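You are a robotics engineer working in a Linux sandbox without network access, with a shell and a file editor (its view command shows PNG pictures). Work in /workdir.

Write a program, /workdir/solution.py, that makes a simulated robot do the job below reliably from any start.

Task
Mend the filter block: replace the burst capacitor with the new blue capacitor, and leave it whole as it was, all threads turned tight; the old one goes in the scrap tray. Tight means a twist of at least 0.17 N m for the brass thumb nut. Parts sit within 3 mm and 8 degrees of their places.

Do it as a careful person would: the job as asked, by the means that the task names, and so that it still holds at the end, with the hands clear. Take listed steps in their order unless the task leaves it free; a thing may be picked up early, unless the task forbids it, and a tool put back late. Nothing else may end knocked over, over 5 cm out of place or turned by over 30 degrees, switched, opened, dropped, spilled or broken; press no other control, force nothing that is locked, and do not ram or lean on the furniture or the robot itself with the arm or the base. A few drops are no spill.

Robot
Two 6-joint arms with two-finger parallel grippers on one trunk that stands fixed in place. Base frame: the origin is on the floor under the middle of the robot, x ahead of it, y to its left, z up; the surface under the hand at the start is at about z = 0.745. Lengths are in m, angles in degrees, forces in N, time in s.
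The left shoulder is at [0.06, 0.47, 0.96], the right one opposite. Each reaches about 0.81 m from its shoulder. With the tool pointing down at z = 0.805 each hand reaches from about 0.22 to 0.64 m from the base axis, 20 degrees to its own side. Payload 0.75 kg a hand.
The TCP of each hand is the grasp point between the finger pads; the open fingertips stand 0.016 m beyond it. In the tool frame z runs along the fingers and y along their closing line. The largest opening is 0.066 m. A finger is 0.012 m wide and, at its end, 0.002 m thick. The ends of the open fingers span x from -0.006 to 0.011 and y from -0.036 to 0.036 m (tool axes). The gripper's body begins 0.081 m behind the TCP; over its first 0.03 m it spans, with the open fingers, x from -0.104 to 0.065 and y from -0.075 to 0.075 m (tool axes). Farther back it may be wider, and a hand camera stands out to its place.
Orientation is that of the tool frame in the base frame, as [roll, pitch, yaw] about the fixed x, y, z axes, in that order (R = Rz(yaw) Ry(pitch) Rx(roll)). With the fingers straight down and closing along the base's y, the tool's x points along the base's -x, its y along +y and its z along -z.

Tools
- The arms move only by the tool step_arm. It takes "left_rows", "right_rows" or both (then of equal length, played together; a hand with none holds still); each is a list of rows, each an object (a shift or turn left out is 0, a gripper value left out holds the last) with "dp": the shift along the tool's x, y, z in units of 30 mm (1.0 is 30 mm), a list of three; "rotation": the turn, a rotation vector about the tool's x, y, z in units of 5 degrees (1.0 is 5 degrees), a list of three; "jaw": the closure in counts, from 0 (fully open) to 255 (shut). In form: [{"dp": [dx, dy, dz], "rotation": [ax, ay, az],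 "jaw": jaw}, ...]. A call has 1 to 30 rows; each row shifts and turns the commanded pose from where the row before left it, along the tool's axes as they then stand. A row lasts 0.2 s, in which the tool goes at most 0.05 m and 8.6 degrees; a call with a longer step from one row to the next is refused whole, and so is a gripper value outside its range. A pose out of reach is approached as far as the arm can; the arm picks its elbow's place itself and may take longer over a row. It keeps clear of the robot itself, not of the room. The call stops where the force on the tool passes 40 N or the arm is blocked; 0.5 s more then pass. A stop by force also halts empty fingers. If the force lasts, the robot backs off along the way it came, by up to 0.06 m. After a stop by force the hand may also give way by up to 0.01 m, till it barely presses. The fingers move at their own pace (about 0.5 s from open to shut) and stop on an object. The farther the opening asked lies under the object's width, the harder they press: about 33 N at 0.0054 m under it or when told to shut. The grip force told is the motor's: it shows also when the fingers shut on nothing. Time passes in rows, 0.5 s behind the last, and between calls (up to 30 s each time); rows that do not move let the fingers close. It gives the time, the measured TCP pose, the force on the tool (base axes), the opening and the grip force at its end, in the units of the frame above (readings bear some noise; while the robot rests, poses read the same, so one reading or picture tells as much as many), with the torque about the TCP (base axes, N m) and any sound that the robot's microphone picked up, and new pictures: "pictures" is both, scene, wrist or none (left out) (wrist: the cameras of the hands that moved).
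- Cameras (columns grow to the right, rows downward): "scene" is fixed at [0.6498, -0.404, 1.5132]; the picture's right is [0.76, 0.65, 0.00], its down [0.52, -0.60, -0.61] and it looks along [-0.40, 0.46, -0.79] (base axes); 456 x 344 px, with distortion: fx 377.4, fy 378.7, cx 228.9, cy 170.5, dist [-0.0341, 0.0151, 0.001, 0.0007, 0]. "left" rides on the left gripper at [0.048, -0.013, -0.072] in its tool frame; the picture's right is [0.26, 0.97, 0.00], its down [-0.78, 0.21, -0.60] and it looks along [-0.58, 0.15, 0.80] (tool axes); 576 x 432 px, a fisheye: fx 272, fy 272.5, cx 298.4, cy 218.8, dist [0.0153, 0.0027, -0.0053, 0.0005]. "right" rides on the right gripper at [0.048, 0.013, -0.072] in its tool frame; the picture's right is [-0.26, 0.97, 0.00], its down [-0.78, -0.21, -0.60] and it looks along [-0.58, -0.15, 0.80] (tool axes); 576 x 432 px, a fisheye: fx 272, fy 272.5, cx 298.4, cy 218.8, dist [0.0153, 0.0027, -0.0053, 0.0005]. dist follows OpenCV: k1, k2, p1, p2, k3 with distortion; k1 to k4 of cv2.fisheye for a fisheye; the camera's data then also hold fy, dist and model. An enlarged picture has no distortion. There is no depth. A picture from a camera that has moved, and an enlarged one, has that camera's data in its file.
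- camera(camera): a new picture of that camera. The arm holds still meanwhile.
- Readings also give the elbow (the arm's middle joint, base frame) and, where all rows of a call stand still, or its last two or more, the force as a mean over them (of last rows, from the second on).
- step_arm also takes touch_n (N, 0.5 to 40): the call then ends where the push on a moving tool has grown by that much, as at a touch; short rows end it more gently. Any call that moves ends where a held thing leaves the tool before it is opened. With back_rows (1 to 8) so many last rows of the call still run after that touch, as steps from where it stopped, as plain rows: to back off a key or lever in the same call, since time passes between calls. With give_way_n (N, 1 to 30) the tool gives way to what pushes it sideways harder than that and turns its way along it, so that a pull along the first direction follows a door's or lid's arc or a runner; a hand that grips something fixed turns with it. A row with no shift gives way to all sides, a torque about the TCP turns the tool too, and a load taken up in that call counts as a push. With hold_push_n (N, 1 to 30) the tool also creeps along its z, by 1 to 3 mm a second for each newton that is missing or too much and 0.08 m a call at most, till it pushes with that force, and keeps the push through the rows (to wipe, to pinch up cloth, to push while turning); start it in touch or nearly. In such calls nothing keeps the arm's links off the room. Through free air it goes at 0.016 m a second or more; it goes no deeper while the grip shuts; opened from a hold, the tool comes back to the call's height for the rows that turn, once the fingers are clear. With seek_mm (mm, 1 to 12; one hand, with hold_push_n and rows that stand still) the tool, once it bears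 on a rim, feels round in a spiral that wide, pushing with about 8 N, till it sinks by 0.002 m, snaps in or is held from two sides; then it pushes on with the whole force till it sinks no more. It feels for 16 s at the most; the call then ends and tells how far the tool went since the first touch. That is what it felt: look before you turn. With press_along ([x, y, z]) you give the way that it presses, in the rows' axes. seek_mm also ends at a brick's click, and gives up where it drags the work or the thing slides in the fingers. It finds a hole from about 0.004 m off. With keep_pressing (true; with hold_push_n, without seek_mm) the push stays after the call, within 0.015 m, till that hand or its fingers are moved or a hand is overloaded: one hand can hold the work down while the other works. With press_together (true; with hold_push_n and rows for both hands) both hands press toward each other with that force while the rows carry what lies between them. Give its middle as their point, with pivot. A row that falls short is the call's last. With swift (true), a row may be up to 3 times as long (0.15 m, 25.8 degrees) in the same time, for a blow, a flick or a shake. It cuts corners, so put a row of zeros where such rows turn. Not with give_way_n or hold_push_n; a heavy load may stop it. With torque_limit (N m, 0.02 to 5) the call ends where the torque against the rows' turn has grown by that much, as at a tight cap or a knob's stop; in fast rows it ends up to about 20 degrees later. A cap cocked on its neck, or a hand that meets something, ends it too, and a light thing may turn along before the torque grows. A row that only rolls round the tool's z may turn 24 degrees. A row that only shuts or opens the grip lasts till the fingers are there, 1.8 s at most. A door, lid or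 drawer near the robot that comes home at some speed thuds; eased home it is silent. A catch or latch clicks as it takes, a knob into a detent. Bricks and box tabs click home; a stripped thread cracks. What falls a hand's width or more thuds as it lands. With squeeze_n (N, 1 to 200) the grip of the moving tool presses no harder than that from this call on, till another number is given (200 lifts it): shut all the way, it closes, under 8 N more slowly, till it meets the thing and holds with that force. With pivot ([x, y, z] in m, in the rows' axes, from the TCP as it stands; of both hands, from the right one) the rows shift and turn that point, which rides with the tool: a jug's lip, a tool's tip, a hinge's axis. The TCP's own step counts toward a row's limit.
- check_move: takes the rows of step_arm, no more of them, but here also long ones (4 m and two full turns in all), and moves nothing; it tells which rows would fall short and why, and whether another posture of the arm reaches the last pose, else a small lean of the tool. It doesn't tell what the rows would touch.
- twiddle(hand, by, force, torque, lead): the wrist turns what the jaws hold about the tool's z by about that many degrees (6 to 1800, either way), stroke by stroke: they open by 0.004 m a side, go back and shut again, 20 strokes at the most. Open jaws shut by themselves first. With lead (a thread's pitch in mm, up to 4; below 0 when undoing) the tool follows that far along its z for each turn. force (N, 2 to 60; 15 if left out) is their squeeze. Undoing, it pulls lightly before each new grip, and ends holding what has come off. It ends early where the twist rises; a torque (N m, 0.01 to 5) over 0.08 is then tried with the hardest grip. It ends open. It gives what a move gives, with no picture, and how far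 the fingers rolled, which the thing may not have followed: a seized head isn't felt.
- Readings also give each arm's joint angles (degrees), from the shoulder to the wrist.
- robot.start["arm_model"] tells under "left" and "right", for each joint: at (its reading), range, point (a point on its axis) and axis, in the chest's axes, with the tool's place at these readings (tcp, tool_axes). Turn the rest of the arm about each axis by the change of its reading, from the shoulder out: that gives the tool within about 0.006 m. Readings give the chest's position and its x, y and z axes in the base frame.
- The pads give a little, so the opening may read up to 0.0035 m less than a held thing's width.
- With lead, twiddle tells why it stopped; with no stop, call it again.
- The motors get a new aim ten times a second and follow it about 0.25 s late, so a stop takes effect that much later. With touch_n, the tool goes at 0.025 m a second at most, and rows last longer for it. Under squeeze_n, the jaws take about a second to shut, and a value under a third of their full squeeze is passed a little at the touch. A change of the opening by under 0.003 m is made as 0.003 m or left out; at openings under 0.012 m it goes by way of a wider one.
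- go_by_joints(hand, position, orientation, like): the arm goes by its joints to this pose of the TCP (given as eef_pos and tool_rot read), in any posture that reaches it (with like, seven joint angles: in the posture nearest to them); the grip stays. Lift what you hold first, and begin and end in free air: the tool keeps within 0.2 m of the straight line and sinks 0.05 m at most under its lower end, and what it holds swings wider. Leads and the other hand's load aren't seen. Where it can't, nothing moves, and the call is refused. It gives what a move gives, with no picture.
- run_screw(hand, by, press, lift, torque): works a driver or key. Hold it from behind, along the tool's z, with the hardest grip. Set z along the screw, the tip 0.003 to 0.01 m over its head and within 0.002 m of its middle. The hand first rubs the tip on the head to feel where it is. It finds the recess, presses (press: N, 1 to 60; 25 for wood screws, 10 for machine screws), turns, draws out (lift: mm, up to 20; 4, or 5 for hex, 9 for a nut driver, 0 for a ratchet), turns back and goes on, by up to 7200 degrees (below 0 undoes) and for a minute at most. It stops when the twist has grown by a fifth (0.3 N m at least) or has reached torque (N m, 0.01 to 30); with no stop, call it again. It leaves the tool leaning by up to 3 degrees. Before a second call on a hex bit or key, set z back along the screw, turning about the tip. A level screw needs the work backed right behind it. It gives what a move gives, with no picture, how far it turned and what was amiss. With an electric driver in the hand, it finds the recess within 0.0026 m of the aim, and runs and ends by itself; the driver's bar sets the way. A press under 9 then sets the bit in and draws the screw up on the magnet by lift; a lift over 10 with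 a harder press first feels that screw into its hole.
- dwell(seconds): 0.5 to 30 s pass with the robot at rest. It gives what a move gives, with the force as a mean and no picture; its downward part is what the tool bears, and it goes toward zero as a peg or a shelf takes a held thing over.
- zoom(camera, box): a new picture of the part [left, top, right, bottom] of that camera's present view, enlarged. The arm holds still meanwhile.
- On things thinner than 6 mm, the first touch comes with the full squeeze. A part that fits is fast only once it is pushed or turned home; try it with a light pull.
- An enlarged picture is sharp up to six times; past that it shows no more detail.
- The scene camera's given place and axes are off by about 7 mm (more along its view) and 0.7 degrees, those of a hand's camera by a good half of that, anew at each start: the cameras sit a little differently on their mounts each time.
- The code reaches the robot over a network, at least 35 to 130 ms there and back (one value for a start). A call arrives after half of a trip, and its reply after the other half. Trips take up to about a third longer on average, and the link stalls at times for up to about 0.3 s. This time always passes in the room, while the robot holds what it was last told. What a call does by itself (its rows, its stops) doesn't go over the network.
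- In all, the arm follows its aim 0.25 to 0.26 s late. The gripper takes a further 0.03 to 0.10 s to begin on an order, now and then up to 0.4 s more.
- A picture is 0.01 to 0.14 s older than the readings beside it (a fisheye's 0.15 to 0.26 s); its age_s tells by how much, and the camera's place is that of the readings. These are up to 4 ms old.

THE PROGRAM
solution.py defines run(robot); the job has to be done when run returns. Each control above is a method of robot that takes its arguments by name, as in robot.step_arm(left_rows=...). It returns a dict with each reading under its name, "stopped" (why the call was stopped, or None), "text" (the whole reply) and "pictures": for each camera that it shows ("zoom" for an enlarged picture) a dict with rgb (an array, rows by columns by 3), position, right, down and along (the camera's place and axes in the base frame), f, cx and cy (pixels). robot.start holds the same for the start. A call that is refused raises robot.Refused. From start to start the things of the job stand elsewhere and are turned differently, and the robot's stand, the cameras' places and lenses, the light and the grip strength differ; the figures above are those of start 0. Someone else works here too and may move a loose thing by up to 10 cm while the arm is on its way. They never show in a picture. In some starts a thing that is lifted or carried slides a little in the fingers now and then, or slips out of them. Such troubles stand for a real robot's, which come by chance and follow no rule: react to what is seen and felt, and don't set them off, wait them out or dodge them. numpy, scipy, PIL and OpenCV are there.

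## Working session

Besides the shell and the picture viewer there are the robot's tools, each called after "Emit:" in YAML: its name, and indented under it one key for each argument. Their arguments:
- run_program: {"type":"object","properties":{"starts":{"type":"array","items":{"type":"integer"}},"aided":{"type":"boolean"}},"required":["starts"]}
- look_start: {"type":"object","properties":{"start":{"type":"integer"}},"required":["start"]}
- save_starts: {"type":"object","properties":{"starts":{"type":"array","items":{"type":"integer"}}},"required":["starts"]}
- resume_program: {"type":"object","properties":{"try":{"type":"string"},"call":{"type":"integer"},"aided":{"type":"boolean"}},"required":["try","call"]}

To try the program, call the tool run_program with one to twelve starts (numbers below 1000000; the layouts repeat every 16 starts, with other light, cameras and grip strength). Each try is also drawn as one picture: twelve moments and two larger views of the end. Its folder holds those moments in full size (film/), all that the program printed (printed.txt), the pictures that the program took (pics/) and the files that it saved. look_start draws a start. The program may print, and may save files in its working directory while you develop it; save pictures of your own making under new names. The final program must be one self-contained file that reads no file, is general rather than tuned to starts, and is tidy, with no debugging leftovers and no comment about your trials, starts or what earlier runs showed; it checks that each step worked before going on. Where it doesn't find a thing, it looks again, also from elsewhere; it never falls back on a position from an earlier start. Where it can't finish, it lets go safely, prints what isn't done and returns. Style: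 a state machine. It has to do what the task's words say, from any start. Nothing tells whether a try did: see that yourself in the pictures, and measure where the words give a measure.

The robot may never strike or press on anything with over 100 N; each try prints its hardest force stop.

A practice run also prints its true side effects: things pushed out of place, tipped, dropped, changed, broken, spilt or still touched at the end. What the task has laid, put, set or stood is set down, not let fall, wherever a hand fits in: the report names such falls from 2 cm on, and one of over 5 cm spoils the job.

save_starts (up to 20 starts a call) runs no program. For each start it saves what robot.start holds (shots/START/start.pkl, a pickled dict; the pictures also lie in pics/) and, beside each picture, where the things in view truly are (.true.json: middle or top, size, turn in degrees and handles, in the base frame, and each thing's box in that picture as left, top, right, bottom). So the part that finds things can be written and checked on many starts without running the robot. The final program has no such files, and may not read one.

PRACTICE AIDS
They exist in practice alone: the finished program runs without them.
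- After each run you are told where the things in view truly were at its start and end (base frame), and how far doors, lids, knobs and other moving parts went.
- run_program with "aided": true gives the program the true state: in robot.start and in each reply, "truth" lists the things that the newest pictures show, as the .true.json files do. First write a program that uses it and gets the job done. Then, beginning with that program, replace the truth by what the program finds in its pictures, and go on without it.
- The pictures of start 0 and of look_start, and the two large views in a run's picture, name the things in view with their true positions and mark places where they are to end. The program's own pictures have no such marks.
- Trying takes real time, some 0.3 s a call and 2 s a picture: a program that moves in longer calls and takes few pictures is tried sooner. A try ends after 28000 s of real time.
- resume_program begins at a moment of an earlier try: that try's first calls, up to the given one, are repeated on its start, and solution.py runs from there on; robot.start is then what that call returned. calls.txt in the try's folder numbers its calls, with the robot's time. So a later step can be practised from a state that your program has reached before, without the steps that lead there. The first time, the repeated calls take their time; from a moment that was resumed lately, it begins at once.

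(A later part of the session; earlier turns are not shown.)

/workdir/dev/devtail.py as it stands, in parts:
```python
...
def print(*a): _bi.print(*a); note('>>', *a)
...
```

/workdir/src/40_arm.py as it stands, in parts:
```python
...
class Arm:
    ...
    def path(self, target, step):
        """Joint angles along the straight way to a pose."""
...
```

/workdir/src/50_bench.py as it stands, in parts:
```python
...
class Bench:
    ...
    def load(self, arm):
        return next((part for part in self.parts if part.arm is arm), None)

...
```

```bash
cd /workdir; cat src/30_parts.py
```

```text
# ---------------------------------------------------------------- the hand and the block

OPEN = 66.0
TIP = 16.0                      # the fingertips stand so far beyond the TCP
# Cross-sections of a finger from its tip up, with y counted from its inner face.
FINGER_SOLID = np.array([[(x0, 0, z), (x1, 0, z), (x1, y, z), (x0, y, z)] for x0, x1, y, z in (
    (-1.5, 9.5, 1.5, 16), (-4.5, 13.5, 9, -4), (-7, 19, 18, -25), (-9, 24, 34, -33), (-12, 24, 45, -55))], float)
FINGER_POINTS = np.array([(1 - u) * a + u * b for a, b in zip(FINGER_SOLID, FINGER_SOLID[1:]) for u in (0, 0.33, 0.67)])
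FINGER_POINTS = np.vstack([*FINGER_POINTS, *(FINGER_POINTS + np.roll(FINGER_POINTS, 1, axis=1)) / 2,
                           *itertools.product((-6,), (0, 1.5), (TIP, 10, 4))])      # the last are the pad's
BODY = Solid((-104, -75, -140), (65, 75, -81))
BODY_POINTS = np.vstack([*level_grid(-104, 64, -72, 72, -81, 24), *level_grid(36, 68, -32, 32, -62, 16)])

TABLE_Z, BOARD_Z, PLATE_Z, DECK_Z = -73.0, -61.0, -37.5, -35.6
BLOCK_HEIGHT = 745.0 - TABLE_Z  # over the floor
BOARD = (-97.0, 123.0, -310.0, 310.0)
STUD_Y, STUD_TOP = 64.0, 12.0
SLOTS, SLOT_Z = (-38.0, 0.0, 38.0), -21.0
PITCH, THREAD = 1.0, 5.5        # a nut leaves its thread so high over the cover

GROUND = [Solid((-999, -999, -200), (999, 999, TABLE_Z)), Solid((*BOARD[::2], -200), (*BOARD[1::2], BOARD_Z))]
CHOKE = Solid((57, -30, -40), (90, 30, 6))
STUDS = [Solid((-3, y - 3, DECK_Z), (3, y + 3, STUD_TOP), 3) for y in (-STUD_Y, STUD_Y)]
CLUTTER = Solid((135, -999, -200), (999, 999, 0))       # the other things on the table
CLIPS = Solid((-22, -50, DECK_Z), (22, 50, -23.5))      # bear a capacitor that is not pushed home
FIXTURES = [Solid((-40, -100, BOARD_Z), (96, 100, PLATE_Z), 2), CHOKE, *STUDS,
            *(Solid((x - 3, -52, DECK_Z), (x + 3, 52, -14)) for x in (-17, 17)),                        # clips
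            *(Solid((-52, y - 27, BOARD_Z), (108, y + 27, -54)) for y in (-85, 85)),                    # cleats
            *(Solid((x - 3.5, 155, BOARD_Z), (x + 3.5, 185, -41)) for x in (28, 59.5))]                 # cradle

LABEL = rectangle(-13, 13, -35.05, 35.05, 0.3, 'warm')
DECK = rectangle(-34, 34, -82, 82, -36.9, 'warm', 3, 3)
PLATE = rectangle(-40, 96, -100, 100, -40.6, 'blue', 3, 4)


def finger_edges(gap):
    """The outlines of both fingertips, in the tool's frame."""
    sides = []
    for y, flare in ((-gap / 2, -8.7), (gap / 2, 8.7)):
        sides.append(segment((-4.3, y, -4), (-1, y, TIP), 'dark', 1, 1) + segment((-1, y, TIP), (9, y, TIP), 'dark', 1, 1)
                     + segment((9.5, y, TIP), (13.6, y + flare, -4), 'dark', 1, 4))
    return sides[0] + -sides[1]


def camera_mount(picture, gap, guess):
    """The camera's pose in the tool's frame, by the outlines of the fingertips, or None."""
    frame = pose(guess[:3, :3], (4, 0, TIP))
    edges, start = finger_edges(gap).moved(inv(frame)), picture.camera @ inv(guess) @ frame
    for step, count in ((2.0, 8), (0.7, 4)):
        offsets = np.mgrid[-count:count + 1, -count:count + 1, -count:count + 1:2].reshape(3, -1).T
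        poses = [start @ shift(*step * offset) for offset in offsets]
        start = poses[contrast(picture, edges, poses, step * picture.focal[0] / 100).argmax()]
    fit = Fit(picture, lambda eye: edges, start, (6, 6, 6, 0.5, 0.5, 0.5), reaches=(6, 4, 3, 3), past_fingers=False)
    return frame @ inv(fit.pose) @ picture.camera if fit.share > 0.55 else None


def block_edges(eye, solids, cover=None):
    """The edges by which the block is known, with the label if the cover's pose is given."""
    edges = DECK.outline(eye, 1.1) + PLATE.outline(eye, slant=0.22)
    return (edges if cover is None else edges + LABEL.moved(cover)).unhidden(eye, [CHOKE, *solids])


def find_block(picture):
    """The closed block, wherever it is in the picture, or None."""
    area = (0, 800, -500, 500)
    for _, guess in likely_poses(picture, Cover.patches, area, 0, range(-90, 90, 10), 3):
        for turn in (0, 180):
            label = Fit(picture, lambda eye: LABEL, guess @ spin(turn), (10, 10, 20, 1, 1, 10), reaches=(8, 5, 3))
            if label.share > 0.4:
                fit = search(picture, lambda eye: block_edges(eye, Cover.solids, SAME), label.pose, (10, 10, 10, 4, 4, 4), 6)
                if fit.share > 0.55:
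                    return fit.pose
    return None


# ---------------------------------------------------------------- the loose parts

class Part:
    """A loose part: how it looks, how it is held, and where it is.

    rest: the height of its origin over what it lies on; patches: coloured areas at the height
    patch_z, and tints: their least colour measures; pinch: the point between the pads, in the part's frame and in the tool's; width and
    opening: the gap when it is held and before; lift: how far it has to go straight up or down."""

    twists = (0,)                           # the turns that its patches leave in doubt
    play = (1, 1, 10)                       # how far it may be turned from where it is expected
    grip_offsets = (0,)                     # how far along the fingers' width it may be held off its middle
    tumbles, sway = (), None                # other ways to lie than level, and how far it may be turned from them
    middle, size = (0, 0, 0), 25.0
    margin = 5.0                            # how far inside the board's edge it is laid
    elbow_room = 36.0                       # and how far from other things, if that can be done
    small = True                            # whether it can lie on other parts

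    def __init__(self, name, home=None):
        self.name, self.home = name, home
        self.pose = home
        self.seated, self.lost, self.tumbled = home is not None, home is None, False
        self.arm = self.held = None         # the arm that holds it, and its pose in that arm's tool

    @property
    def place(self):
        return self.pose if self.arm is None else self.arm.pose @ self.held

    def lay(self, at):
        """Note that it lies loose at this pose."""
        self.pose, self.arm, self.seated, self.lost, self.tumbled = at, None, False, False, False

    def seat(self, at):
        """Note that it is part of the block again."""
        self.lay(at)
        self.seated = True

    def come_to_rest(self, level):
        """Note that it was let go, about in this level pose."""
        self.lay(level)

    def looks_right(self, picture, at):
        """Whether the picture has its colours at this pose."""
        seen = [colours(picture, measure, apply(at, level_grid(*box, self.patch_z, 2))) for measure, *box in self.patches]
        return all((values > tint).sum() > 0.2 * np.isfinite(values).sum() for values, tint in zip(seen, self.tints))

    def showy(self):
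        """The corners of that of it which could be taken for another part."""
        return apply(self.place, np.vstack([solid.corners() for solid in self.solids]))

    def alike(self, at):
        """The poses that cannot be told from this one."""
        return [at]

    def ways_down(self, spot):
        """The poses in which it may be let go at a spot."""
        return self.alike(spot)

    def grips(self):
        """The tool poses, in the part's frame, in which it can be held."""
        in_part, in_tool = self.pinch
        return [shift(*in_part) @ spin(yaw) @ shift(offset) @ spin(angle, Y) @ downward((0, 0, 0)) @ inv(shift(*in_tool))
                for offset in self.grip_offsets for yaw in self.grip_yaws for angle in (0, -6, 6, -12, 12, -18, 18)]


class Nut(Part):
    rest, patch_z, yaws, play = 0.0, 8.0, (0,), (1, 1, 0)
    patches, tints = [('yellow', -8, 8, -8, 8)], [0.32]
    solids = [Solid((-12.5, -12.5, 0), (12.5, 12.5, 11), 4)]
    pinch, grip_yaws = ((0, 0, 5.5), (0, 0, 14)), (0,)
    width, opening, lift = 23.0, 38.0, 18.0
    middle, size, sway = (0, 0, 5.5), 14.0, (20, 20, 20)
    tumbles = [SAME] + [shift(z=11) @ spin(yaw) @ spin(tilt, Y) @ shift(z=-5.5)
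                        for tilt, sweep in ((90, 180), (35, 360)) for yaw in range(0, sweep, sweep // 6)]
    OVER = shift(z=11) @ spin(180, X)

    def __init__(self, name, home):
        super().__init__(name, home)
        self.turns = 0.0                    # by which it is undone
        self.tight, self.cocked = True, False

    @property
    def height(self):
        return min(max(self.turns * PITCH, 0.0), THREAD)

    @property
    def upside_down(self):
        return self.place[2, 2] < -0.7

    @property
    def elbow_room(self):
        return 36.0 if self.place[2, 2] > 0.7 else 90.0

    def edges(self, eye):
        if eye[2] < 5.5:
            return self.edges(apply(self.OVER, eye)).moved(self.OVER)
        rim, hole = circle((0, 0, 10.7), 12.6, 'yellow'), circle((0, 0, 11), 3.2, 'dark' if self.arm is None else 'red', 16)
        edges = rim.outline(eye, 10.4)
        for sign in (-1, 1):
            angle = math.atan2(eye[1], eye[0]) + sign * math.acos(12.6 / max(norm(eye[:2]), 12.7))
            side = segment((12.6, 0, 0), (12.6, 0, 11), 'yellow', 1.2).moved(spin(math.degrees(angle)))
            edges = edges + (side if sign > 0 else -side)[:8 * (norm(eye[:2]) > eye[2])]
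        return edges + hole[:16 * (eye[2] > 0.4 * norm(eye))]

    def lay(self, at):
        """Its faces look alike, so it is taken to lie the same way round as before."""
        super().lay(at if at[:3, 2] @ self.place[:3, 2] > -0.4 else at @ self.OVER)

    def come_to_rest(self, level):
        if lean(self.pose) < 66:
            self.lay(level)
        else:
            self.tumbled = True

    def alike(self, at):
        x, y, z = at[:3, 2]
        tilt = spin(math.degrees(math.atan2(y, x))) @ spin(math.degrees(math.acos(z if lean(at) > 6 else np.sign(z))), Y)
        return [shift(*apply(at, self.middle)) @ tilt @ spin(yaw) @ shift(z=-5.5) for yaw in range(0, 360, 30)]

    def tilted(self, spot, tilt):
        """The poses in which it touches down at a spot, tilted so far from upright."""
        return [spot @ shift(z=13 if tilt % 180 else 5.5) @ spin(yaw) @ spin(angle, Y) @ shift(z=-5.5)
                for angle in {-tilt, tilt} for yaw in range(0, 360, 30)]

    def ways_down(self, spot):
        """One that was picked up on its rim is let go so tilted that it topples over."""
        return self.tilted(spot, 180) if self.upside_down else self.tilted(spot, 0) + self.tilted(spot, 55)

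    def grips(self):
        odd = [(angle, (3, 0, 10)) for angle in (-90, -70, 70, 90)] + [(angle, (-2, 0, 14.5)) for angle in (-142, 142, 180)]
        return super().grips() + [shift(z=5.5) @ spin(angle, Y) @ downward((0, 0, 0)) @ inv(shift(*pinch)) for angle, pinch in odd]


class Cover(Part):
    rest, patch_z, yaws, small = 36.0, 0.0, range(-90, 90, 10), False
    patches, tints = [('yellow', -12, 12, -34, 34)], [0.32]
    solids = [Solid((-29, -76, -36), (29, 76, 0), 2)]
    pinch, grip_yaws = ((0, 0, -9), (2, 0, 9)), (-90, 90)
    width, opening, lift, margin = 57.5, OPEN, 30.0, -12.0
    tumbles, sway, size = [shift(z=10) @ spin(tilt, Y) for tilt in (0, -22, 22)], (15, 15, 10), 70.0

    def lay(self, at):
        super().lay(at @ spin(180 * (abs(wrap(heading(at) - heading(self.place))) > 90)))

    def showy(self):
        return apply(self.place, LABEL.points * 1.05)

    def edges(self, eye):
        return LABEL + circle((0, -STUD_Y, 0), 3.5, 'dark', 12) + circle((0, STUD_Y, 0), 3.5, 'dark', 12)


class Capacitor(Part):
    """Its x axis points to the red end."""
    rest, patch_z, yaws, play = 11.0, 7.0, range(0, 360, 15), (0, 2, 10)
    solids = [Solid((-25, -11, -11), (25, 11, 11), 11)]
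    pinch, grip_yaws, grip_offsets = ((0, 0, 0), (2, 0, 10)), (0, 180), (0, -8, 8, -14, 14)
    width, opening, lift = 21.0, 31.0, 25.0
    tumbles = [shift(z=3) @ spin(yaw) @ spin(tilt, Y) for tilt in (0, -20, 20) for yaw in (0, -25, 25, 180)]
    sway, tints = (0, 15, 12), [0.12, 0.25]

    def __init__(self, name, colour, home=None):
        super().__init__(name, home)
        self.colour = colour

    @property
    def patches(self):
        return [(self.colour, -19, 13, -9, 9), ('red', 15, 21, -9, 9)]

    def edges(self, eye):
        def rim(x, radius, measure):
            """A ring round the axis, and where the side, the chamfer and the end face the eye along it."""
            ring = circle((0, 0, x), radius, measure, 28).moved(pose([[0, 0, 1], [1, 0, 0], [0, 1, 0]]))
            ray = eye - ring.points
            outward, beyond = (ray * ring.points)[:, 1:].sum(1) / radius, ray[:, 0] * np.sign(x)
            return ring if x < 0 else -ring, outward > 0, 0.4 * outward + beyond > 0, beyond > 0

        ring, side, _, _ = rim(15, 11, 'red')
        edges = -ring[side]
        for sign, measure in ((1, 'red'), (-1, self.colour)):
            ring, side, chamfer, _ = rim(sign * 20, 11, measure)
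            edges = edges + ring[side & ~chamfer] + -ring[chamfer & ~side]
            ring, _, chamfer, end = rim(sign * 21, 8.4, measure)
            edges = edges + (ring[chamfer] if sign < 0 else ring[chamfer & ~end] + -ring[end & ~chamfer])
        middle, half = math.atan2(eye[2], eye[1]), math.acos(min(11 / math.hypot(eye[1], eye[2]), 0.9))
        for sign in (-1, 1):
            y, z = 11 * math.cos(middle + sign * half), 11 * math.sin(middle + sign * half)
            side = segment((-19, y, z), (13, y, z), self.colour, 1.5) + segment((15, y, z), (20, y, z), 'red', 1.5, 1)
            edges = edges + (side if sign > 0 else -side)
        return edges

    def alike(self, at):
        return [at @ spin(angle, X) for angle in (0, -4, 4, -8, 8, -12, 12, -16, 16, -20, 20)]


class Tray(Part):
    """Its origin lies in the middle of its floor."""
    rest, patch_z, yaws, twists, small = 4.0, 10.0, range(-90, 90, 10), (0, 90), False
    patches = [('red', -44, 44, -54, 54)]
    solids = [Solid((-50, -60, -4), (-45, 60, 21)), Solid((45, -60, -4), (50, 60, 21)),
              Solid((-50, -60, -4), (50, -55, 21)), Solid((-50, 55, -4), (50, 60, 21)), Solid((-50, -60, -4), (50, 60, 0))]
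    RIM = rectangle(-49, 49, -58, 58, 21.5, 'red', 3, 8)

    def edges(self, eye):
        return self.RIM.outline(eye, 21.5)
```

```bash
cd /workdir; cat dev/devtail.py dev/fliptest.py dev/t13.py dev/t45.py dev/tc.sh dev/mk.sh; ls runs/043_start27 | head -50
```

```text
# ================= dev only
import pickle as _pk, time as _tm, sys as _sys, types as _ty, traceback as _tb, builtins as _bi
np.set_printoptions(precision=2, suppress=True, linewidth=200)
LOG = []; FITS = []; PICS = []; BASE = 0; _OUT = open('trace.txt', 'w')
def note(*a): _bi.print(*a, file=_OUT, flush=True)
def print(*a): _bi.print(*a); note('>>', *a)
_call = Link.call
def _logged(self, name, **k):
    o = _call(self, name, **k); LOG.append((name, '', k, o))
    h = 'left' if 'left_rows' in k else 'right' if 'right_rows' in k else None
    if h and JOB:
        a = [a for a in JOB[0].arms if a.name == h][0]; P = a.pose
        opts = {n: v for n, v in k.items() if 'rows' not in n}
        snd = [l for l in o['text'].split('\n') if any(w in l.lower() for w in ('sound', 'heard', 'click', 'thud', 'crack', 'micro'))]
        note(f"  #{BASE + len(LOG)} t={o['time']:.0f} {h[0]} {_sys._getframe(2).f_code.co_name}/{_who()} n={len(k[h + '_rows'])} {' '.join(f'{n[:5]}={v}' for n, v in opts.items() if n != 'press_along')} p={P[:3,3].round(1)} tilt={np.degrees(P[:2,2]).round(1)} j={a.joints[5]:.0f} sp={a.span(P):.0f} F={o[h+'_ft_force']} tw={a.twist:.2f} gap={a.gap:.1f} {str(o['stopped'] or '')[-60:] if 'hold' in str(opts) else str(o['stopped'] or '')[:17]} {o.get('heard', '')}")
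    return o
def _who():
    f = _sys._getframe(2)
    while f and not isinstance(f.f_locals.get('self'), Bench): f = f.f_back
    return f.f_code.co_name if f else ''
Link.call = _logged
JOB = []
_init = Fit.__init__
def _fit(self, picture, *a, **k):
    _init(self, picture, *a, **k)
    self.n = len(LOG) - 1
    if hasattr(self, 'edges'): FITS.append((len(LOG) - 1, _who(), picture.project(apply(inv(picture.camera) @ self.pose, self.edges.points)).astype(np.float32), self.good, self.share, self.spread))
Fit.__init__ = _fit
def _best():
    c = [f for f in FITS if f[0] == len(LOG) - 1 and f[1] == _sys._getframe(1).f_code.co_name[1:]]
    return f'share {max(f[4] for f in c):.2f} of {len(c)}' if c else 'no fit'
ORG = [None]
def _rel(o):
    for x in o.get('truth', []):
        if x['name'] == 'filter block' and 'centre' in x: ORG[0] = 1000 * np.array(x['centre']) - [28, 0, -25]
    return JOB[0].link.origin[:3, 3] if ORG[0] is None else ORG[0]
def _list(o, words):
    org = _rel(o)
    return ' '.join(f"<{x['name'][:7]} {(1000 * np.array(x['centre']) - org).round().astype(int).tolist()} {x.get('yaw')} {x.get('tilt')}>" for x in o.get('truth', []) if any(w in x['name'] for w in words.split(',')) and 'centre' in x and not ('blue' in x['name'] and abs(abs(1000 * x['centre'][1] - org[1]) - 38) < 2 and abs(x['centre'][2] - .797) < .0015))
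def truth(word):
    for n, t, k, o in LOG[::-1]:
        if o.get('pictures'): return _list(o, word)
def _word(p): return {'Nut': 'nut', 'Cover': 'cover', 'Tray': 'tray'}.get(type(p).__name__, 'burst' if 'burst' in p.name else 'blue cap')
import io as _io
CASES = []
class _Slim(_pk.Pickler):
    def persistent_id(s, o):
        if isinstance(o, np.ndarray) and o.size > 20000: return o.shape
        if JOB and o is JOB[0].link.robot: return 'robot'
def _case(kind, *args):
    _mod(); f = _io.BytesIO(); _Slim(f).dump((JOB[0], args)); CASES.append((kind, len(LOG), f.getvalue()))
_l0 = Bench.look
def _look(self, arm, *a):
    _case('look', arm, *a); p = _l0(self, arm, *a); PICS.append((len(LOG) - 1, p.camera, p.tool, p.gap)); note(f'    look #{BASE + len(LOG)} {_best()} spread {p.spread:.2f} err {arm.error}'); return p
Bench.look = _look
_r0 = Bench.recognise
def _recognise(self, part, picture):
    _case('recognise', part, picture.camera, picture.tool, picture.gap, picture.spread); ok = _r0(self, part, picture); note(f'    recognise {part.name} {ok} {_best()}', '' if part.pose is None else f'{part.pose[:3,3]} yaw {heading(part.pose):.0f} lean {lean(part.pose):.1f}', truth(_word(part))); return ok
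Bench.recognise = _recognise
_x0 = Bench.examine
def _examine(self, part, arm, at):
    _case('examine', part, arm, at); t = _tm.process_time(); ok = _x0(self, part, arm, at)
    note(f'    examine #{BASE + len(LOG)} {part.name} at {at[:3,3].round()} {ok} {_best()} {_tm.process_time() - t:.0f}s', f'{apply(part.pose, part.middle)} axis {part.pose[:3, 0 if isinstance(part, Capacitor) else 2]}' if ok else '', truth(_word(part))); return ok
Bench.examine = _examine
_g0 = Bench.regard
def _regard(self, part):
    _case('regard', part); b = part.held; ok = _g0(self, part); PICS.append((len(LOG) - 1, part.arm.pose @ part.arm.mount, part.arm.pose, part.arm.gap))
    note(f'    regard #{BASE + len(LOG)} {part.name} {ok} {_best()} held {part.held[:3,3]} change {difference(part.held, b)} place {part.place[:3,3]}', truth(_word(part))); return ok
Bench.regard = _regard
def _mod():
    if getattr(_sys.modules.get(__name__), 'Job', None) is Job: return
    m = _ty.ModuleType(__name__); m.__dict__.update(globals()); _sys.modules[__name__] = m
def snap(name):
    _mod(); job = JOB[0]; link = job.link
    r, link.robot = link.robot, None
    try: _pk.dump(job, open(f'snap_{BASE + len(LOG)}.pkl', 'wb'))
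    finally: link.robot = r
    note(f'== {name} at call {BASE + len(LOG)}')
def restore(robot, run, base):
    global BASE
    import glob
    BASE = base; _mod()
    job = _pk.load(open(sorted(glob.glob(f'/workdir/runs/{run}*/snap_{base}.pkl'), key=len)[0], 'rb'))
    job.link.robot = robot; JOB[:] = [job]; job.link.readings = robot.start if "left_eef_pos" in robot.start else job.link.readings
    return job
def dump():
    _pk.dump(CASES, open('cases.pkl', 'wb'))
    _pk.dump(LOG, open('log.pkl', 'wb')); _pk.dump(FITS, open('fits.pkl', 'wb')); _pk.dump(PICS, open('pics.pkl', 'wb'))
def _wrap_state(name):
    f = getattr(Job, name)
    def g(self): snap(name); return f(self)
    g.__name__ = name; setattr(Job, name, g)
for _n in ('get_ready undo_nut put_aside inspect scrap_old check_tray seat_new seat_cover seat_nut turn_nut tighten_nut recover give_up finish').split():
    if hasattr(Job, _n): _wrap_state(_n)
def run(robot):
    t = _tm.time()
    try:
        JOB[:] = [Job(robot)]; JOB[0].run()
    except Exception:
        note(_tb.format_exc()); raise
    finally:
        dump(); note('real', _tm.time() - t, 'cpu', _tm.process_time())
def tr(word): return _list(JOB[0].link.call('camera', camera='scene'), word)
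def resume(robot, run, base, f):
    J = restore(robot, run, base)
    try: f(J)
    except Exception: note(_tb.format_exc())
    finally: dump()
import os as _os, re as _re
_START = int(_re.search(r'start(\d+)', _os.getcwd())[1]) if 'start' in _os.getcwd() else 0
_gr, _pa = Job.get_ready, Job.put_aside
def get_ready(self):
    s = _gr(self); self.part = self.nuts[_START not in (16, 19)]; return s
def put_aside(self):
    nut = self.part; _pa(self); self.part = nut; nut.pose = nut.pose @ nut.OVER; self.new.seated = True
    return self.turn_nut
def tighten_nut(self):
    note('>> threaded at', tr('nut')); return self.finish
Job.get_ready, Job.put_aside, Job.tighten_nut = get_ready, put_aside, tighten_nut
exec(open('/workdir/dev/core.py').read())
import types
def job(run,n):
    m=types.ModuleType('solution'); m.__dict__.update(globals())
    class U(pickle.Unpickler):
        def find_class(s,mod,name):
            return globals()[name] if name in globals() and isinstance(globals()[name],type) and not mod.startswith(('numpy','scipy')) else super().find_class(mod,name)
    J=U(open(f'/workdir/runs/{run}/snap_{n}.pkl','rb')).load()
    for a in J.arms: a.chest=apply(inv(J.link.origin),1000*np.array(J.link.start['chest position']))
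    return J
if __name__=='__main__':
  for run in sys.argv[1:]:
    d=f'/workdir/runs/{run}'
    LOG=pickle.load(open(d+'/log.pkl','rb')); J=job(run,0)
    for a in J.arms:
        a.error[:]=0
        cmd=None; q=np.array(J.link.start[f'{a.name}_joint angles'])[a.used]; rows=[]
        cmd=a.forward(q)[0]; qc=q.copy(); e0=np.zeros(6); valid=True
        for i,(n,_,k,o) in enumerate(LOG):
            R=k.get(a.name+'_rows')
            if not R: continue
            for r in R:
                cmd=cmd@pose(rot(5*np.array(r.get('rotation',[0,0,0.]))),30*np.array(r.get('dp',[0,0,0.])))
                try: qc=a.inverse(cmd,qc)
                except Trouble: pass
            q1=np.array(o[f'{a.name}_joint angles'])[a.used]
            if o['stopped']: cmd=a.forward(q1)[0]; qc=q1.copy(); e0=None; q=q1; continue
            e=qc-q1
            rows.append((i+1,len(R),q1-q,e,a.span(a.forward(q1)[0]))); q=q1
        print(run,a.name)
        for j in range(6):
            dq=np.array([r[2][j] for r in rows]); e=np.array([r[3][j] for r in rows]); ok=np.array([r[4]<585 for r in rows])
            p,m=e[(dq>0.1)&ok],e[(dq<-0.1)&ok]
            f=lambda v: f'{np.median(v):6.2f} iqr {np.subtract(*np.percentile(v,[75,25])):4.2f} n {len(v):3d}' if len(v) else '-'
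            print('  ',j,f(p),'|',f(m),'| half', round((np.median(p)-np.median(m))/2,2) if len(p) and len(m) else '')
exec(open('/workdir/dev/t13.py').read().split("if __name__")[0])
import re,time
# flip plans, with the moves left out
seen=set(); todo=[]
for d in sorted(glob.glob('/workdir/runs/041*'))[1:]+sorted(glob.glob('/workdir/runs/038*'))+sorted(glob.glob('/workdir/runs/039*'))+sorted(glob.glob('/workdir/runs/035*')):
    T=open(d+'/trace.txt').read(); run=d.split('/')[-1]; lay=int(run.split('start')[1])%16
    ms=re.findall('== tighten_nut at call (\\d+)',T)
    if len(ms)==2 and lay not in seen: seen.add(lay); todo+=[(run,lay,m) for m in ms]
OUT=[]
def pick(J,part,goals):
    p=J.plan(part,goals)
    if p is None: OUT.append('x'); return False
    arm,tool,held=p; OUT.append(f'| {arm.name[0]} {lean(tool):.0f} s{J.strain(arm,tool,part,J.obstacles(part)):.0f}'); part.arm,part.held=arm,held; arm.P=tool; return True
def set_down(J,nut,g):
    tool=g@inv(nut.held); OUT.append(f'> {g[:2,3].round()} t{math.degrees(math.acos(g[2,2]*.99999)):.0f} l{lean(tool):.0f} s{J.strain(nut.arm,tool,nut,J.obstacles(nut)):.0f}')
    nut.arm.P=tool; nut.lay(g); nut.come_to_rest(J.resting(nut,g))
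    if nut.tumbled: nut.pose=g@shift(z=5.5)@pose(g[:3,:3].T@rot(-13*np.cross(UP,g[:3,2])/norm(np.cross(UP,g[:3,2])))@g[:3,:3])@shift(z=-5.5)
Bench.pick,Bench.set_down=pick,set_down; Arm.pose=property(lambda s:s.P)
for run,lay,m in todo[int(sys.argv[1])::2]:
        J=job(run,int(m)); nut=J.part; t=time.time(); OUT[:]=[f'{lay} {nut.name[0]}']
        arm=J.nearest(nut.home@nut.grips()[0]); arm.P=shift(z=30)@nut.home@nut.grips()[0]; nut.arm=arm; nut.held=inv(nut.grips()[0])@nut.OVER; nut.seated=False
        try: J.turn_nut(); J.hold(nut,nut.alike(nut.home@shift(z=THREAD))); OUT.append('OK')
        except Trouble as e: OUT.append('FAIL')
        print(*OUT,f'{time.time()-t:.0f}s')
#!/bin/bash
# tc.sh run first last [width]: trace lines of these calls
cd /workdir; awk -v a=$2 -v b=$3 '{ if (match($0, /^ +(look |regard )?#[0-9]+/)) { s=substr($0,RSTART,RLENGTH); sub(/.*#/,"",s); n=s+0 } if (n>=a && n<=b) print }' runs/$1/trace.txt | sed 's/np.float64//g; s/  */ /g; s/\[ /[/g; s/ play\// /; s/ change \[[^]]*\]//; s/ t=[0-9]*//; s/stopped in row/STOP/' | cut -c1-${4:-170}
#!/bin/bash
cat /workdir/src/[0-9]*.py /workdir/dev/devtail.py - > /workdir/solution.py
calls.txt
cases.pkl
film
film.png
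fits.pkl
log.pkl
pics
pics.pkl
printed.txt
snap_0.pkl
snap_106.pkl
snap_110.pkl
snap_140.pkl
snap_144.pkl
snap_164.pkl
snap_168.pkl
snap_188.pkl
snap_192.pkl
snap_201.pkl
snap_205.pkl
snap_214.pkl
snap_218.pkl
snap_243.pkl
snap_244.pkl
snap_48.pkl
snap_56.pkl
snap_80.pkl
snap_84.pkl
snap_9.pkl
solution.py
trace.txt
```

```bash
cd /workdir; dev/tc.sh 043_start27 48 112 200
```

```text
 #48 l comes_off n=9 touch=6 p=[1. -65.4 47.6] tilt=[-1. -0.6] j=161 sp=558 F=[-0.2, 0.5, -2.8] tw=-0.04 gap=22.1 
== put_aside at call 48
 #49 l cross n=20 p=[-79.4 -23. 56.2] tilt=[0.5 -0.7] j=31 sp=480 F=[2.4, -4.2, -0.5] tw=0.04 gap=22.1 
 #50 l cross n=6 p=[-76.9 -20.1 -15. ] tilt=[0.1 -0.1] j=31 sp=469 F=[-0.4, -0.3, 0.1] tw=0.03 gap=22.1 
 look #51 share 0.97 of 1 spread 0.65 err [11.15 8.79 1.38 2.08 1.29 -0.35]
 regard #52 right nut True share 0.72 of 1 held [1.45 0.19 19.34] place [-76.96 -19.43 -34.27] <brass t [0, 64, 5] -90.0 0> <brass t [-78, -18, -30] 172.0 2>
 #53 l set_down n=3 p=[-76.6 -19.6 -26.9] tilt=[-0. 0.2] j=30 sp=469 F=[-0.9, 1.9, 0.1] tw=0.02 gap=22.1 
 #54 l set_down n=18 touch=4 p=[-76.2 -19.8 -40.5] tilt=[-0. 0.2] j=30 sp=469 F=[1.2, -1.0, 1.8] tw=0.01 gap=22.1 STOP 10 
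 #55 l grip/release n=1 p=[-76.4 -19.4 -40.6] tilt=[-0.1 0.4] j=30 sp=469 F=[1.6, -1.2, 0.5] tw=0.02 gap=38.1 
 #56 l release n=4 p=[-77.5 -16. -19.8] tilt=[-0.3 1.3] j=30 sp=470 F=[-0.7, -0.2, -1.4] tw=0.02 gap=38.1 
== turn_nut at call 56
 #57 l cross n=3 p=[-78.4 -18. 7.5] tilt=[-0.1 -0.3] j=31 sp=469 F=[1.5, -3.8, -1.0] tw=0.04 gap=38.1 
 look #58 share 0.97 of 1 spread 0.56 err [11.08 8.97 0.99 2.08 1.15 -0.31]
 recognise right nut True share 0.97 of 1 [-77.24 -19.1 -51.74] yaw -30 lean 0.1 <brass t [0, 64, 5] -90.0 0> <brass t [-79, -18, -56] 172.0 0>
 #59 l cross n=3 p=[-78. -19. -17.6] tilt=[0.2 -0.2] j=31 sp=467 F=[0.9, 0.1, 0.7] tw=0.03 gap=38.1 
 look #60 share 0.91 of 1 spread 0.55 err [11.2 8.95 0.69 2.16 1.05 -0.29]
 recognise right nut True share 0.97 of 1 [-76.89 -19.15 -51.46] yaw -30 lean 0.2 <brass t [0, 64, 5] -90.0 0> <brass t [-79, -18, -56] 172.0 0>
 #61 l enclose n=3 p=[-80.2 -15.2 -24.5] tilt=[-0.1 0.7] j=30 sp=465 F=[-1.3, 1.8, 1.0] tw=0.04 gap=38.1 
 #62 l enclose n=3 p=[-78.6 -18.8 -24.5] tilt=[0.5 -0.2] j=30 sp=465 F=[-0.4, 0.1, 0.6] tw=-0.01 gap=38.1 
 #63 l enclose n=7 touch=8 p=[-77.5 -19.5 -39.3] tilt=[0.4 -0.7] j=30 sp=464 F=[0.4, -1.4, 1.3] tw=-0.00 gap=38.1 
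 #64 l enclose n=3 touch=8 p=[-78.4 -17.8 -42.5] tilt=[0.2 -0.1] j=30 sp=465 F=[-1.2, 1.6, 0.7] tw=0.02 gap=38.1 
 #65 l grip/take n=1 squee=200 p=[-78.5 -18. -42.5] tilt=[0.3 -0.2] j=30 sp=464 F=[-0.8, 2.7, 3.7] tw=0.04 gap=22.1 
 #66 l lift n=9 p=[-79.3 -16.7 -23.6] tilt=[-0.1 0.4] j=30 sp=466 F=[-0.2, -0.9, -2.4] tw=0.05 gap=22.1 
 #67 l cross n=5 p=[-80.9 -18.8 51.8] tilt=[-0.8 0. ] j=30 sp=477 F=[0.2, 0.4, -1.9] tw=0.02 gap=22.1 
 #68 l cross n=13 p=[-73.2 204. 54.9] tilt=[0.2 -1.2] j=7 sp=314 F=[1.3, -2.2, -0.9] tw=0.05 gap=22.1 
 #69 l cross n=6 p=[-74.9 206.3 -17.1] tilt=[-0.6 0.2] j=7 sp=299 F=[0.9, 0.3, 0.7] tw=-0.01 gap=22.1 
 look #70 share 0.00 of 5 spread inf err [10.51 7.26 0.9 1.81 1.83 -0.67]
 regard #71 right nut True share 0.86 of 1 held [-1.29 0.27 7.95] place [-73.73 205.92 -25.06] <brass t [0, 64, 5] -90.0 0> <brass t [-74, 206, -32] 172.0 2>
 #72 l set_down n=3 p=[-73.9 205.5 -27.4] tilt=[-0.4 0.2] j=7 sp=298 F=[0.0, -0.8, 1.2] tw=-0.05 gap=22.1 
 #73 l set_down n=18 touch=4 p=[-73. 205.2 -40.3] tilt=[-0.4 0.2] j=7 sp=298 F=[0.6, -0.8, 2.6] tw=0.02 gap=22.1 STOP 9 
 #74 l grip/release n=1 p=[-73.2 205.3 -40.4] tilt=[-0.4 0.2] j=7 sp=298 F=[0.5, -0.3, 0.0] tw=-0.00 gap=38.1 
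 #75 l release n=5 p=[-76.4 207.3 -16.8] tilt=[-0.8 0.4] j=7 sp=298 F=[0.2, -0.1, -1.5] tw=-0.04 gap=38.1 
 #76 l cross n=3 p=[-77.3 207.3 51.2] tilt=[-0.8 0.3] j=7 sp=314 F=[-0.8, 0.9, -1.7] tw=-0.00 gap=38.1 
 #77 l cross n=30 p=[-100.3 219.9 54.8] tilt=[29.3 -17.2] j=-65 sp=166 F=[1.2, -1.2, -0.1] tw=-0.01 gap=38.1 
 #78 l cross n=2 p=[-101.9 221.1 55.7] tilt=[31.1 -18. ] j=-57 sp=157 F=[1.5, -1.0, -0.4] tw=-0.01 gap=38.1 
 #79 l cross n=5 p=[-102.2 220.9 55.7] tilt=[31.2 -18.2] j=-55 sp=155 F=[1.7, -0.9, 0.9] tw=-0.02 gap=38.1 
 look #80 share 0.21 of 5 spread inf err [10.51 7.26 0.9 1.81 1.83 -0.67]
 recognise right nut True share 0.85 of 7 [-88.32 205.44 -54.81] yaw 0 lean 0.1 <brass t [0, 64, 5] -90.0 0> <brass t [-72, 205, -56] 172.0 0>
>> turn_nut: neither hand can take the right nut where it has to go
== recover at call 80
 #82 l cross n=30 p=[-45.4 226.8 116.9] tilt=[5.2 -3.5] j=-5 sp=333 F=[-2.0, 1.1, -0.4] tw=-0.08 gap=66.0 
 #83 l cross n=8 p=[-32.9 228.1 129.9] tilt=[-0.3 -0.2] j=29 sp=369 F=[-1.9, 0.3, -1.2] tw=-0.06 gap=66.0 
 look #84 share 0.98 of 1 spread 1.44 err [10.7 7.33 1.44 1.71 1.89 -0.6 ]
 recognise right nut True share 0.97 of 3 [-72.22 205.01 -51.14] yaw 0 lean 0.1 <brass t [0, 64, 5] -90.0 0> <brass t [-72, 205, -56] 172.0 0>
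== turn_nut at call 84
 #85 l cross n=4 p=[-71.2 205.7 54.6] tilt=[0.3 -0.1] j=12 sp=317 F=[0.6, -0.1, 0.7] tw=0.05 gap=66.0 
 #86 l cross n=4 p=[-73.6 205.9 5.8] tilt=[0.2 0.1] j=12 sp=302 F=[0.8, -0.2, 1.3] tw=-0.01 gap=38.0 
 look #87 no fit spread inf err [10.51 7.26 0.9 1.81 1.83 -0.67]
 recognise right nut True share 0.97 of 1 [-72.11 204.26 -51.84] yaw -0 lean 0.1 <brass t [0, 64, 5] -90.0 0> <brass t [-72, 205, -56] 172.0 0>
 #88 l cross n=3 p=[-74.4 204.6 -19.1] tilt=[-0.1 -0.3] j=11 sp=298 F=[0.1, -0.8, 1.4] tw=-0.02 gap=38.0 
 look #89 share 0.00 of 5 spread inf err [10.51 7.26 0.9 1.81 1.83 -0.67]
 recognise right nut True share 0.97 of 1 [-71.45 204.29 -51.18] yaw 0 lean 0.1 <brass t [0, 64, 5] -90.0 0> <brass t [-72, 205, -56] 172.0 0>
 #90 l enclose n=3 p=[-74.1 205.8 -22.8] tilt=[-0.1 0.1] j=11 sp=298 F=[0.1, -0.2, 0.5] tw=-0.01 gap=38.0 
 #91 l enclose n=8 touch=8 p=[-71.6 204.6 -41.6] tilt=[0.3 -0.1] j=11 sp=297 F=[-0.4, -0.7, 0.2] tw=-0.08 gap=38.0 
 #92 l enclose n=3 p=[-74. 205. -42.1] tilt=[-0.4 0. ] j=11 sp=297 F=[-0.3, -0.4, 1.0] tw=0.03 gap=38.0 
 #93 l grip/take n=1 squee=200 p=[-74.9 206. -42.2] tilt=[-0.6 0.2] j=11 sp=297 F=[-0.4, -0.4, 1.7] tw=0.03 gap=22.2 
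 #94 l lift n=9 p=[-74.2 206. -18.5] tilt=[0. -0.1] j=11 sp=297 F=[0.1, 0.2, -3.0] tw=-0.01 gap=22.2 
 #95 l cross n=3 p=[-74. 206.1 -14.8] tilt=[0. -0.] j=8 sp=298 F=[-0.8, -0.1, -2.7] tw=0.04 gap=22.2 
 look #96 share 0.13 of 5 spread inf err [10.51 7.26 0.9 1.81 1.83 -0.67]
 regard #97 right nut True share 0.90 of 1 held [-2.2 0.09 6.39] place [-72.04 205.1 -21.19] <brass t [0, 64, 5] -90.0 0> <brass t [-72, 205, -28] 169.0 0>
 #98 l set_down n=3 p=[-75.5 207. -30.4] tilt=[-0.9 0.6] j=7 sp=298 F=[-2.2, 0.2, 1.0] tw=-0.02 gap=22.2 
 #99 l set_down n=17 touch=4 p=[-73.9 206. -42.5] tilt=[-0.6 0.5] j=7 sp=298 F=[-0.1, -1.1, 3.9] tw=-0.02 gap=22.2 STOP 9 
 #100 l grip/release n=1 p=[-74. 206.1 -42.5] tilt=[-0.6 0.5] j=7 sp=298 F=[1.3, -1.8, -0.4] tw=0.01 gap=38.2 
 #101 l release n=4 p=[-76.5 207.2 -19.3] tilt=[-1.2 0.8] j=7 sp=300 F=[0.0, 0.2, -1.8] tw=0.02 gap=38.2 
 #102 l cross n=3 p=[-77.1 207.5 51.1] tilt=[-1.2 0.7] j=7 sp=316 F=[0.8, -0.2, -2.3] tw=-0.04 gap=38.2 
 #103 l cross n=30 p=[-100. 222. 56.1] tilt=[29.3 -16.9] j=-71 sp=166 F=[1.8, -2.4, 0.6] tw=-0.07 gap=38.2 
 #104 l cross n=2 p=[-101.5 222.6 56.1] tilt=[31.3 -17.9] j=-56 sp=156 F=[1.2, -1.7, -0.5] tw=0.01 gap=38.2 
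 #105 l cross n=5 p=[-102. 222.5 56.2] tilt=[31.2 -18. ] j=-56 sp=156 F=[1.0, 0.2, 0.5] tw=0.02 gap=38.2 
 look #106 share 0.28 of 5 spread inf err [10.51 7.26 0.9 1.81 1.83 -0.67]
 recognise right nut True share 0.82 of 8 [-88.76 207.64 -55.35] yaw 0 lean 0.1 <brass t [0, 64, 5] -90.0 0> <brass t [-72, 205, -56] 168.0 0>
>> turn_nut: neither hand can take the right nut where it has to go
== recover at call 106
 #108 l cross n=30 p=[-44.2 227.4 116.5] tilt=[5.2 -3.6] j=-5 sp=333 F=[-1.7, 1.4, -0.4] tw=-0.03 gap=66.0 
 #109 l cross n=8 p=[-32.4 227.9 129.6] tilt=[-0.4 -0.2] j=29 sp=369 F=[-2.4, 0.9, -0.4] tw=0.04 gap=66.0 
 look #110 share 0.96 of 1 spread 1.47 err [10.9 7.34 1.13 1.71 1.99 -0.62]
 recognise right nut True share 0.97 of 3 [-72.05 205.15 -51.14] yaw 0 lean 0.1 <brass t [0, 64, 5] -90.0 0> <brass t [-72, 205, -56] 168.0 0>
== turn_nut at call 110
 #111 l cross n=4 p=[-71. 205.5 53.9] tilt=[0.5 -0.2] j=14 sp=316 F=[0.0, -0.4, 0.7] tw=0.01 gap=66.0 
 #112 l cross n=4 p=[-73.3 206.2 7.2] tilt=[0.3 0. ] j=14 sp=301 F=[0.5, 0.4, 1.7] tw=-0.05 gap=38.0 
```

```bash
cd /workdir; sed -n 150,307p src/20_pictures.py; python3 - <<'E'
import pickle
s=pickle.load(open('shots/0/start.pkl','rb')) if __import__('os').path.exists('shots/0/start.pkl') else None
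print(s['arm_model']['left'] if s else None)
E
```

```text
        seen &= ~picture.under_fingers(at)
    return edges[seen]


def across(at, normal, offsets):
    """Pixels on three lines that cross an edge at each of its points."""
    along = normal[:, ::-1] * [-1, 1]
    return [(at + k * along)[:, None] + offsets[:, None] * normal[:, None] for k in (-1.5, 0, 1.5)]


def peak_offset(offsets, values, scores):
    """For each row, where its values peak near the best score."""
    i, rows = scores.argmax(1).clip(1, len(offsets) - 2), np.arange(len(values))
    a, b, c = values[rows, i - 1], values[rows, i], values[rows, i + 1]
    return (offsets[i] + 0.25 * ((a - c) / np.minimum(a - 2 * b + c, -1e-9)).clip(-1, 1))[:, None]


def find_steps(picture, to_camera, edges, reach):
    """For each edge point the best step in its colour measure within reach (pixels) across it."""
    at, normal = edge_pixels(picture, to_camera, edges)
    offsets = np.arange(-reach - 3, reach + 3.01, 0.5)
    profile = sum(sample_edges(picture, edges, line) for line in across(at, normal, offsets)) / 3
    slope = np.nan_to_num(2 * gaussian_filter1d(profile, 1.8, axis=1, order=1))
    peak = np.zeros_like(slope)
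    peak[:, 3:-3] = (slope[:, 3:-3] >= slope[:, 2:-4]) & (slope[:, 3:-3] > slope[:, 4:-2])
    score = peak * slope * np.exp(-0.5 * (offsets / reach) ** 2)
    at = at + peak_offset(offsets, slope, score) * normal
    return np.where((edges.measures == 'dark')[:, None], at, sharpened(picture, at, normal)), normal, score.max(1) > 0.008


def sharpened(picture, at, normal):
    """Blur shifts a step in a colour ratio toward its darker side; the plain colour change stays put."""
    offsets = np.arange(-6, 6.01, 0.5)
    profile = np.dstack([sum(map_coordinates(channel, line.T[::-1], order=1).T for line in across(at, normal, offsets))
                         for channel in picture.rgb.transpose(2, 0, 1)])
    slope = gaussian_filter1d(profile - profile.mean(2, keepdims=True), 1.8, axis=1, order=1)
    change = (slope * slope[:, offsets == 0]).sum(2)
    return at + peak_offset(offsets, change, np.where(abs(offsets) <= 2, change, -np.inf)) * normal


class Fit:
    """The pose of a part that best explains a picture.

    model(eye) gives the edges that can be seen from eye, both in the part's frame.  slack tells how
    far the guess may be off along the part's axes and about them, through pivot.  share is the worst
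    part of the edges that was found, over all directions of shift; spread is the uncertainty left."""

    def __init__(self, picture, model, guess, slack, pivot=(0, 0, 0), reaches=(16, 10, 6, 3, 3), past_fingers=True):
        start = inv(picture.camera) @ guess
        slack = np.maximum(np.array(slack, float), 1e-3)

        def placed(v):
            turn = rot(v[3:])
            return start @ pose(turn, v[:3] + pivot - turn @ pivot)

        six = np.zeros(6)
        self.pose, self.share, self.spread = guess, 0.0, slack
        for reach in reaches:
            to_camera = placed(six)
            edges = in_view(picture, to_camera, model(inv(to_camera)[:3, 3]), past_fingers)
            if len(edges.points) < 20:
                return
            targets, normal, found = find_steps(picture, to_camera, edges, reach)

            def misses(v):
                return ((picture.project(apply(placed(v), edges.points)) - targets) * normal).sum(1)

            for scale in (reach / 2, reach / 3, reach / 5, reach / 5):
                miss = misses(six)
                slope = np.array([misses(six + d) - miss for d in 1e-3 * np.eye(6)]).T / 1e-3
                weight = found / (1 + (miss / scale) ** 2) ** 2 / (2 * scale) ** 2
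                normal_matrix = slope.T @ (slope * weight[:, None]) + np.diag(slack ** -2)
                six = six - np.linalg.solve(normal_matrix, slope.T @ (weight * miss) + six / slack ** 2)
        pixels_per_mm = picture.focal[0] / norm(apply(to_camera, edges.points), axis=1)
        self.edges, self.good = edges, found & (abs(misses(six)) < np.maximum(1.2, 0.25 * pixels_per_mm))
        self.pose = picture.camera @ placed(six)
        self.spread = np.sqrt(np.diag(inv(normal_matrix)))
        pull = slope[:, :2] / (norm(slope[:, :2], axis=1)[:, None] + 1e-9)
        shares = np.linalg.solve(pull.T @ pull + np.eye(2), pull[self.good].T @ pull[self.good])
        self.share = float(np.linalg.eigvals(shares).real.min())


def contrast(picture, edges, poses, width):
    """For each pose of a part, how well its edges part high from low colour measures."""
    scores = []
    for m in poses:
        at, normal = edge_pixels(picture, inv(picture.camera) @ m, edges)
        sides = sample_edges(picture, edges, at[:, None] + normal[:, None] * np.array([[width], [-width]]))
        scores.append(np.nan_to_num(sides[:, 0] - sides[:, 1]).clip(-0.15, 0.15).mean())
    return np.array(scores)


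def search(picture, model, guess, slack, span, enough=0.7, **options):
    """Like Fit, for a guess that may be off by up to span along the part's x and y."""
    best = Fit(picture, model, guess, slack, **options)
    if best.share >= enough:
        return best
    to_camera = inv(picture.camera) @ guess
    edges = in_view(picture, to_camera, model(inv(to_camera)[:3, 3]), options.get('past_fingers', True))
    if len(edges.points) < 20:
        return best
    step = span / 6
    grid = np.mgrid[-6:7, -6:7].reshape(2, -1).T * step
    depth = np.median(norm(apply(to_camera, edges.points), axis=1))
    scores = contrast(picture, edges, [guess @ shift(*g) for g in grid], max(3.0, step * picture.focal[0] / depth))
    for _ in range(4):
        top = grid[scores.argmax()]
        scores[norm(grid - top, axis=1) < 1.5 * step] = -1
        fit = Fit(picture, model, guess @ shift(*top), slack, **options)
        if fit.share > best.share + 0.05:
            best = fit
        if best.share >= enough:
            break
    return best


def colours(picture, measure, points):
    """A colour measure at points of the room; nan where they are not in view."""
    local = apply(inv(picture.camera), points)
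    at = picture.project(local)
    values = picture.sample(measure, at)
    values[(local[..., 2] < 0.42 * norm(local, axis=-1)) | picture.under_fingers(at)] = np.nan
    return values


def level_grid(x0, x1, y0, y1, z, cell):
    x, y = np.mgrid[x0:x1 + cell / 2:cell, y0:y1 + cell / 2:cell]
    return np.dstack([x, y, np.full(x.shape, z, float)])


def likely_poses(picture, patches, area, height, yaws, count=6):
    """Level poses in an area at which the patches (measure, x0, x1, y0, y1) of a part stand out
    from what lies around them, with their scores, best first."""
    cell = 2.0
    grid = level_grid(*area, height, cell)
    half = cell * math.ceil(max(math.hypot(max(-x0, x1), max(-y0, y1)) + 14 for _, x0, x1, y0, y1 in patches) / cell)
    near = level_grid(-half, half, -half, half, 0, cell)
    scores = np.zeros((len(yaws), *grid.shape[:2]), np.float32)
    for measure, x0, x1, y0, y1 in patches:
        plan = colours(picture, measure, grid)
        if np.isnan(plan).all():
            return []
        plan = np.nan_to_num(plan - np.nanmedian(plan)).clip(0)
        if 'known' in picture.maps:
            plan[colours(picture, 'known', grid) > 0] = 0
        for k, yaw in enumerate(yaws):
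            out = Solid((x0, y0, -99), (x1, y1, 99), frame=spin(yaw)).clearance(near)
            inside, around = out <= 0, (out > 4) & (out < 12)
            kernel = inside / inside.sum() - 1.2 * around / around.sum()
            scores[k] += cv2.filter2D(plan, -1, kernel.astype(np.float32), borderType=cv2.BORDER_CONSTANT)
    found = []
    for _ in range(count):
        k, i, j = np.unravel_index(scores.argmax(), scores.shape)
        found.append((scores[k, i, j], shift(*grid[i, j]) @ spin(yaws[k])))
        scores[:, max(i - 9, 0):i + 10, max(j - 9, 0):j + 10] = -9
    return found


{'at': [49.8, 4.86, 0.0, 82.79, 0.11, 93.57, 49.58], 'range': [[-175.0, 175.0], [-104.0, 70.0], [0.0, 0.0], [2.0, 178.0], [-175.0, 175.0], [-105.0, 126.0], [-175.0, 175.0]], 'point': [[0.06, 0.47, -0.048], [0.06, 0.47, 0.0], [0.06, 0.47, 0.0], [0.1147, 0.4053, 0.2939], [0.2437, 0.2526, 0.3021], [0.3082, 0.1763, 0.3062], [0.3066, 0.1779, 0.2014]], 'axis': [[0.0, 0.0, -1.0], [0.7638, 0.6455, 0.0], [0.0, 0.0, 0.0], [0.7638, 0.6455, 0.0], [-0.6449, 0.7632, -0.041], [0.7639, 0.6454, -0.0019], [0.0152, -0.015, 0.9998]], 'slides': [False, False, False, False, False, False, False], 'tcp': [0.3052, 0.1793, 0.1065], 'tool_axes': [[-0.9999, 0.0031, 0.0144], [0.0033, 0.9999, 0.015], [-0.0144, 0.015, -0.9998]]}
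```

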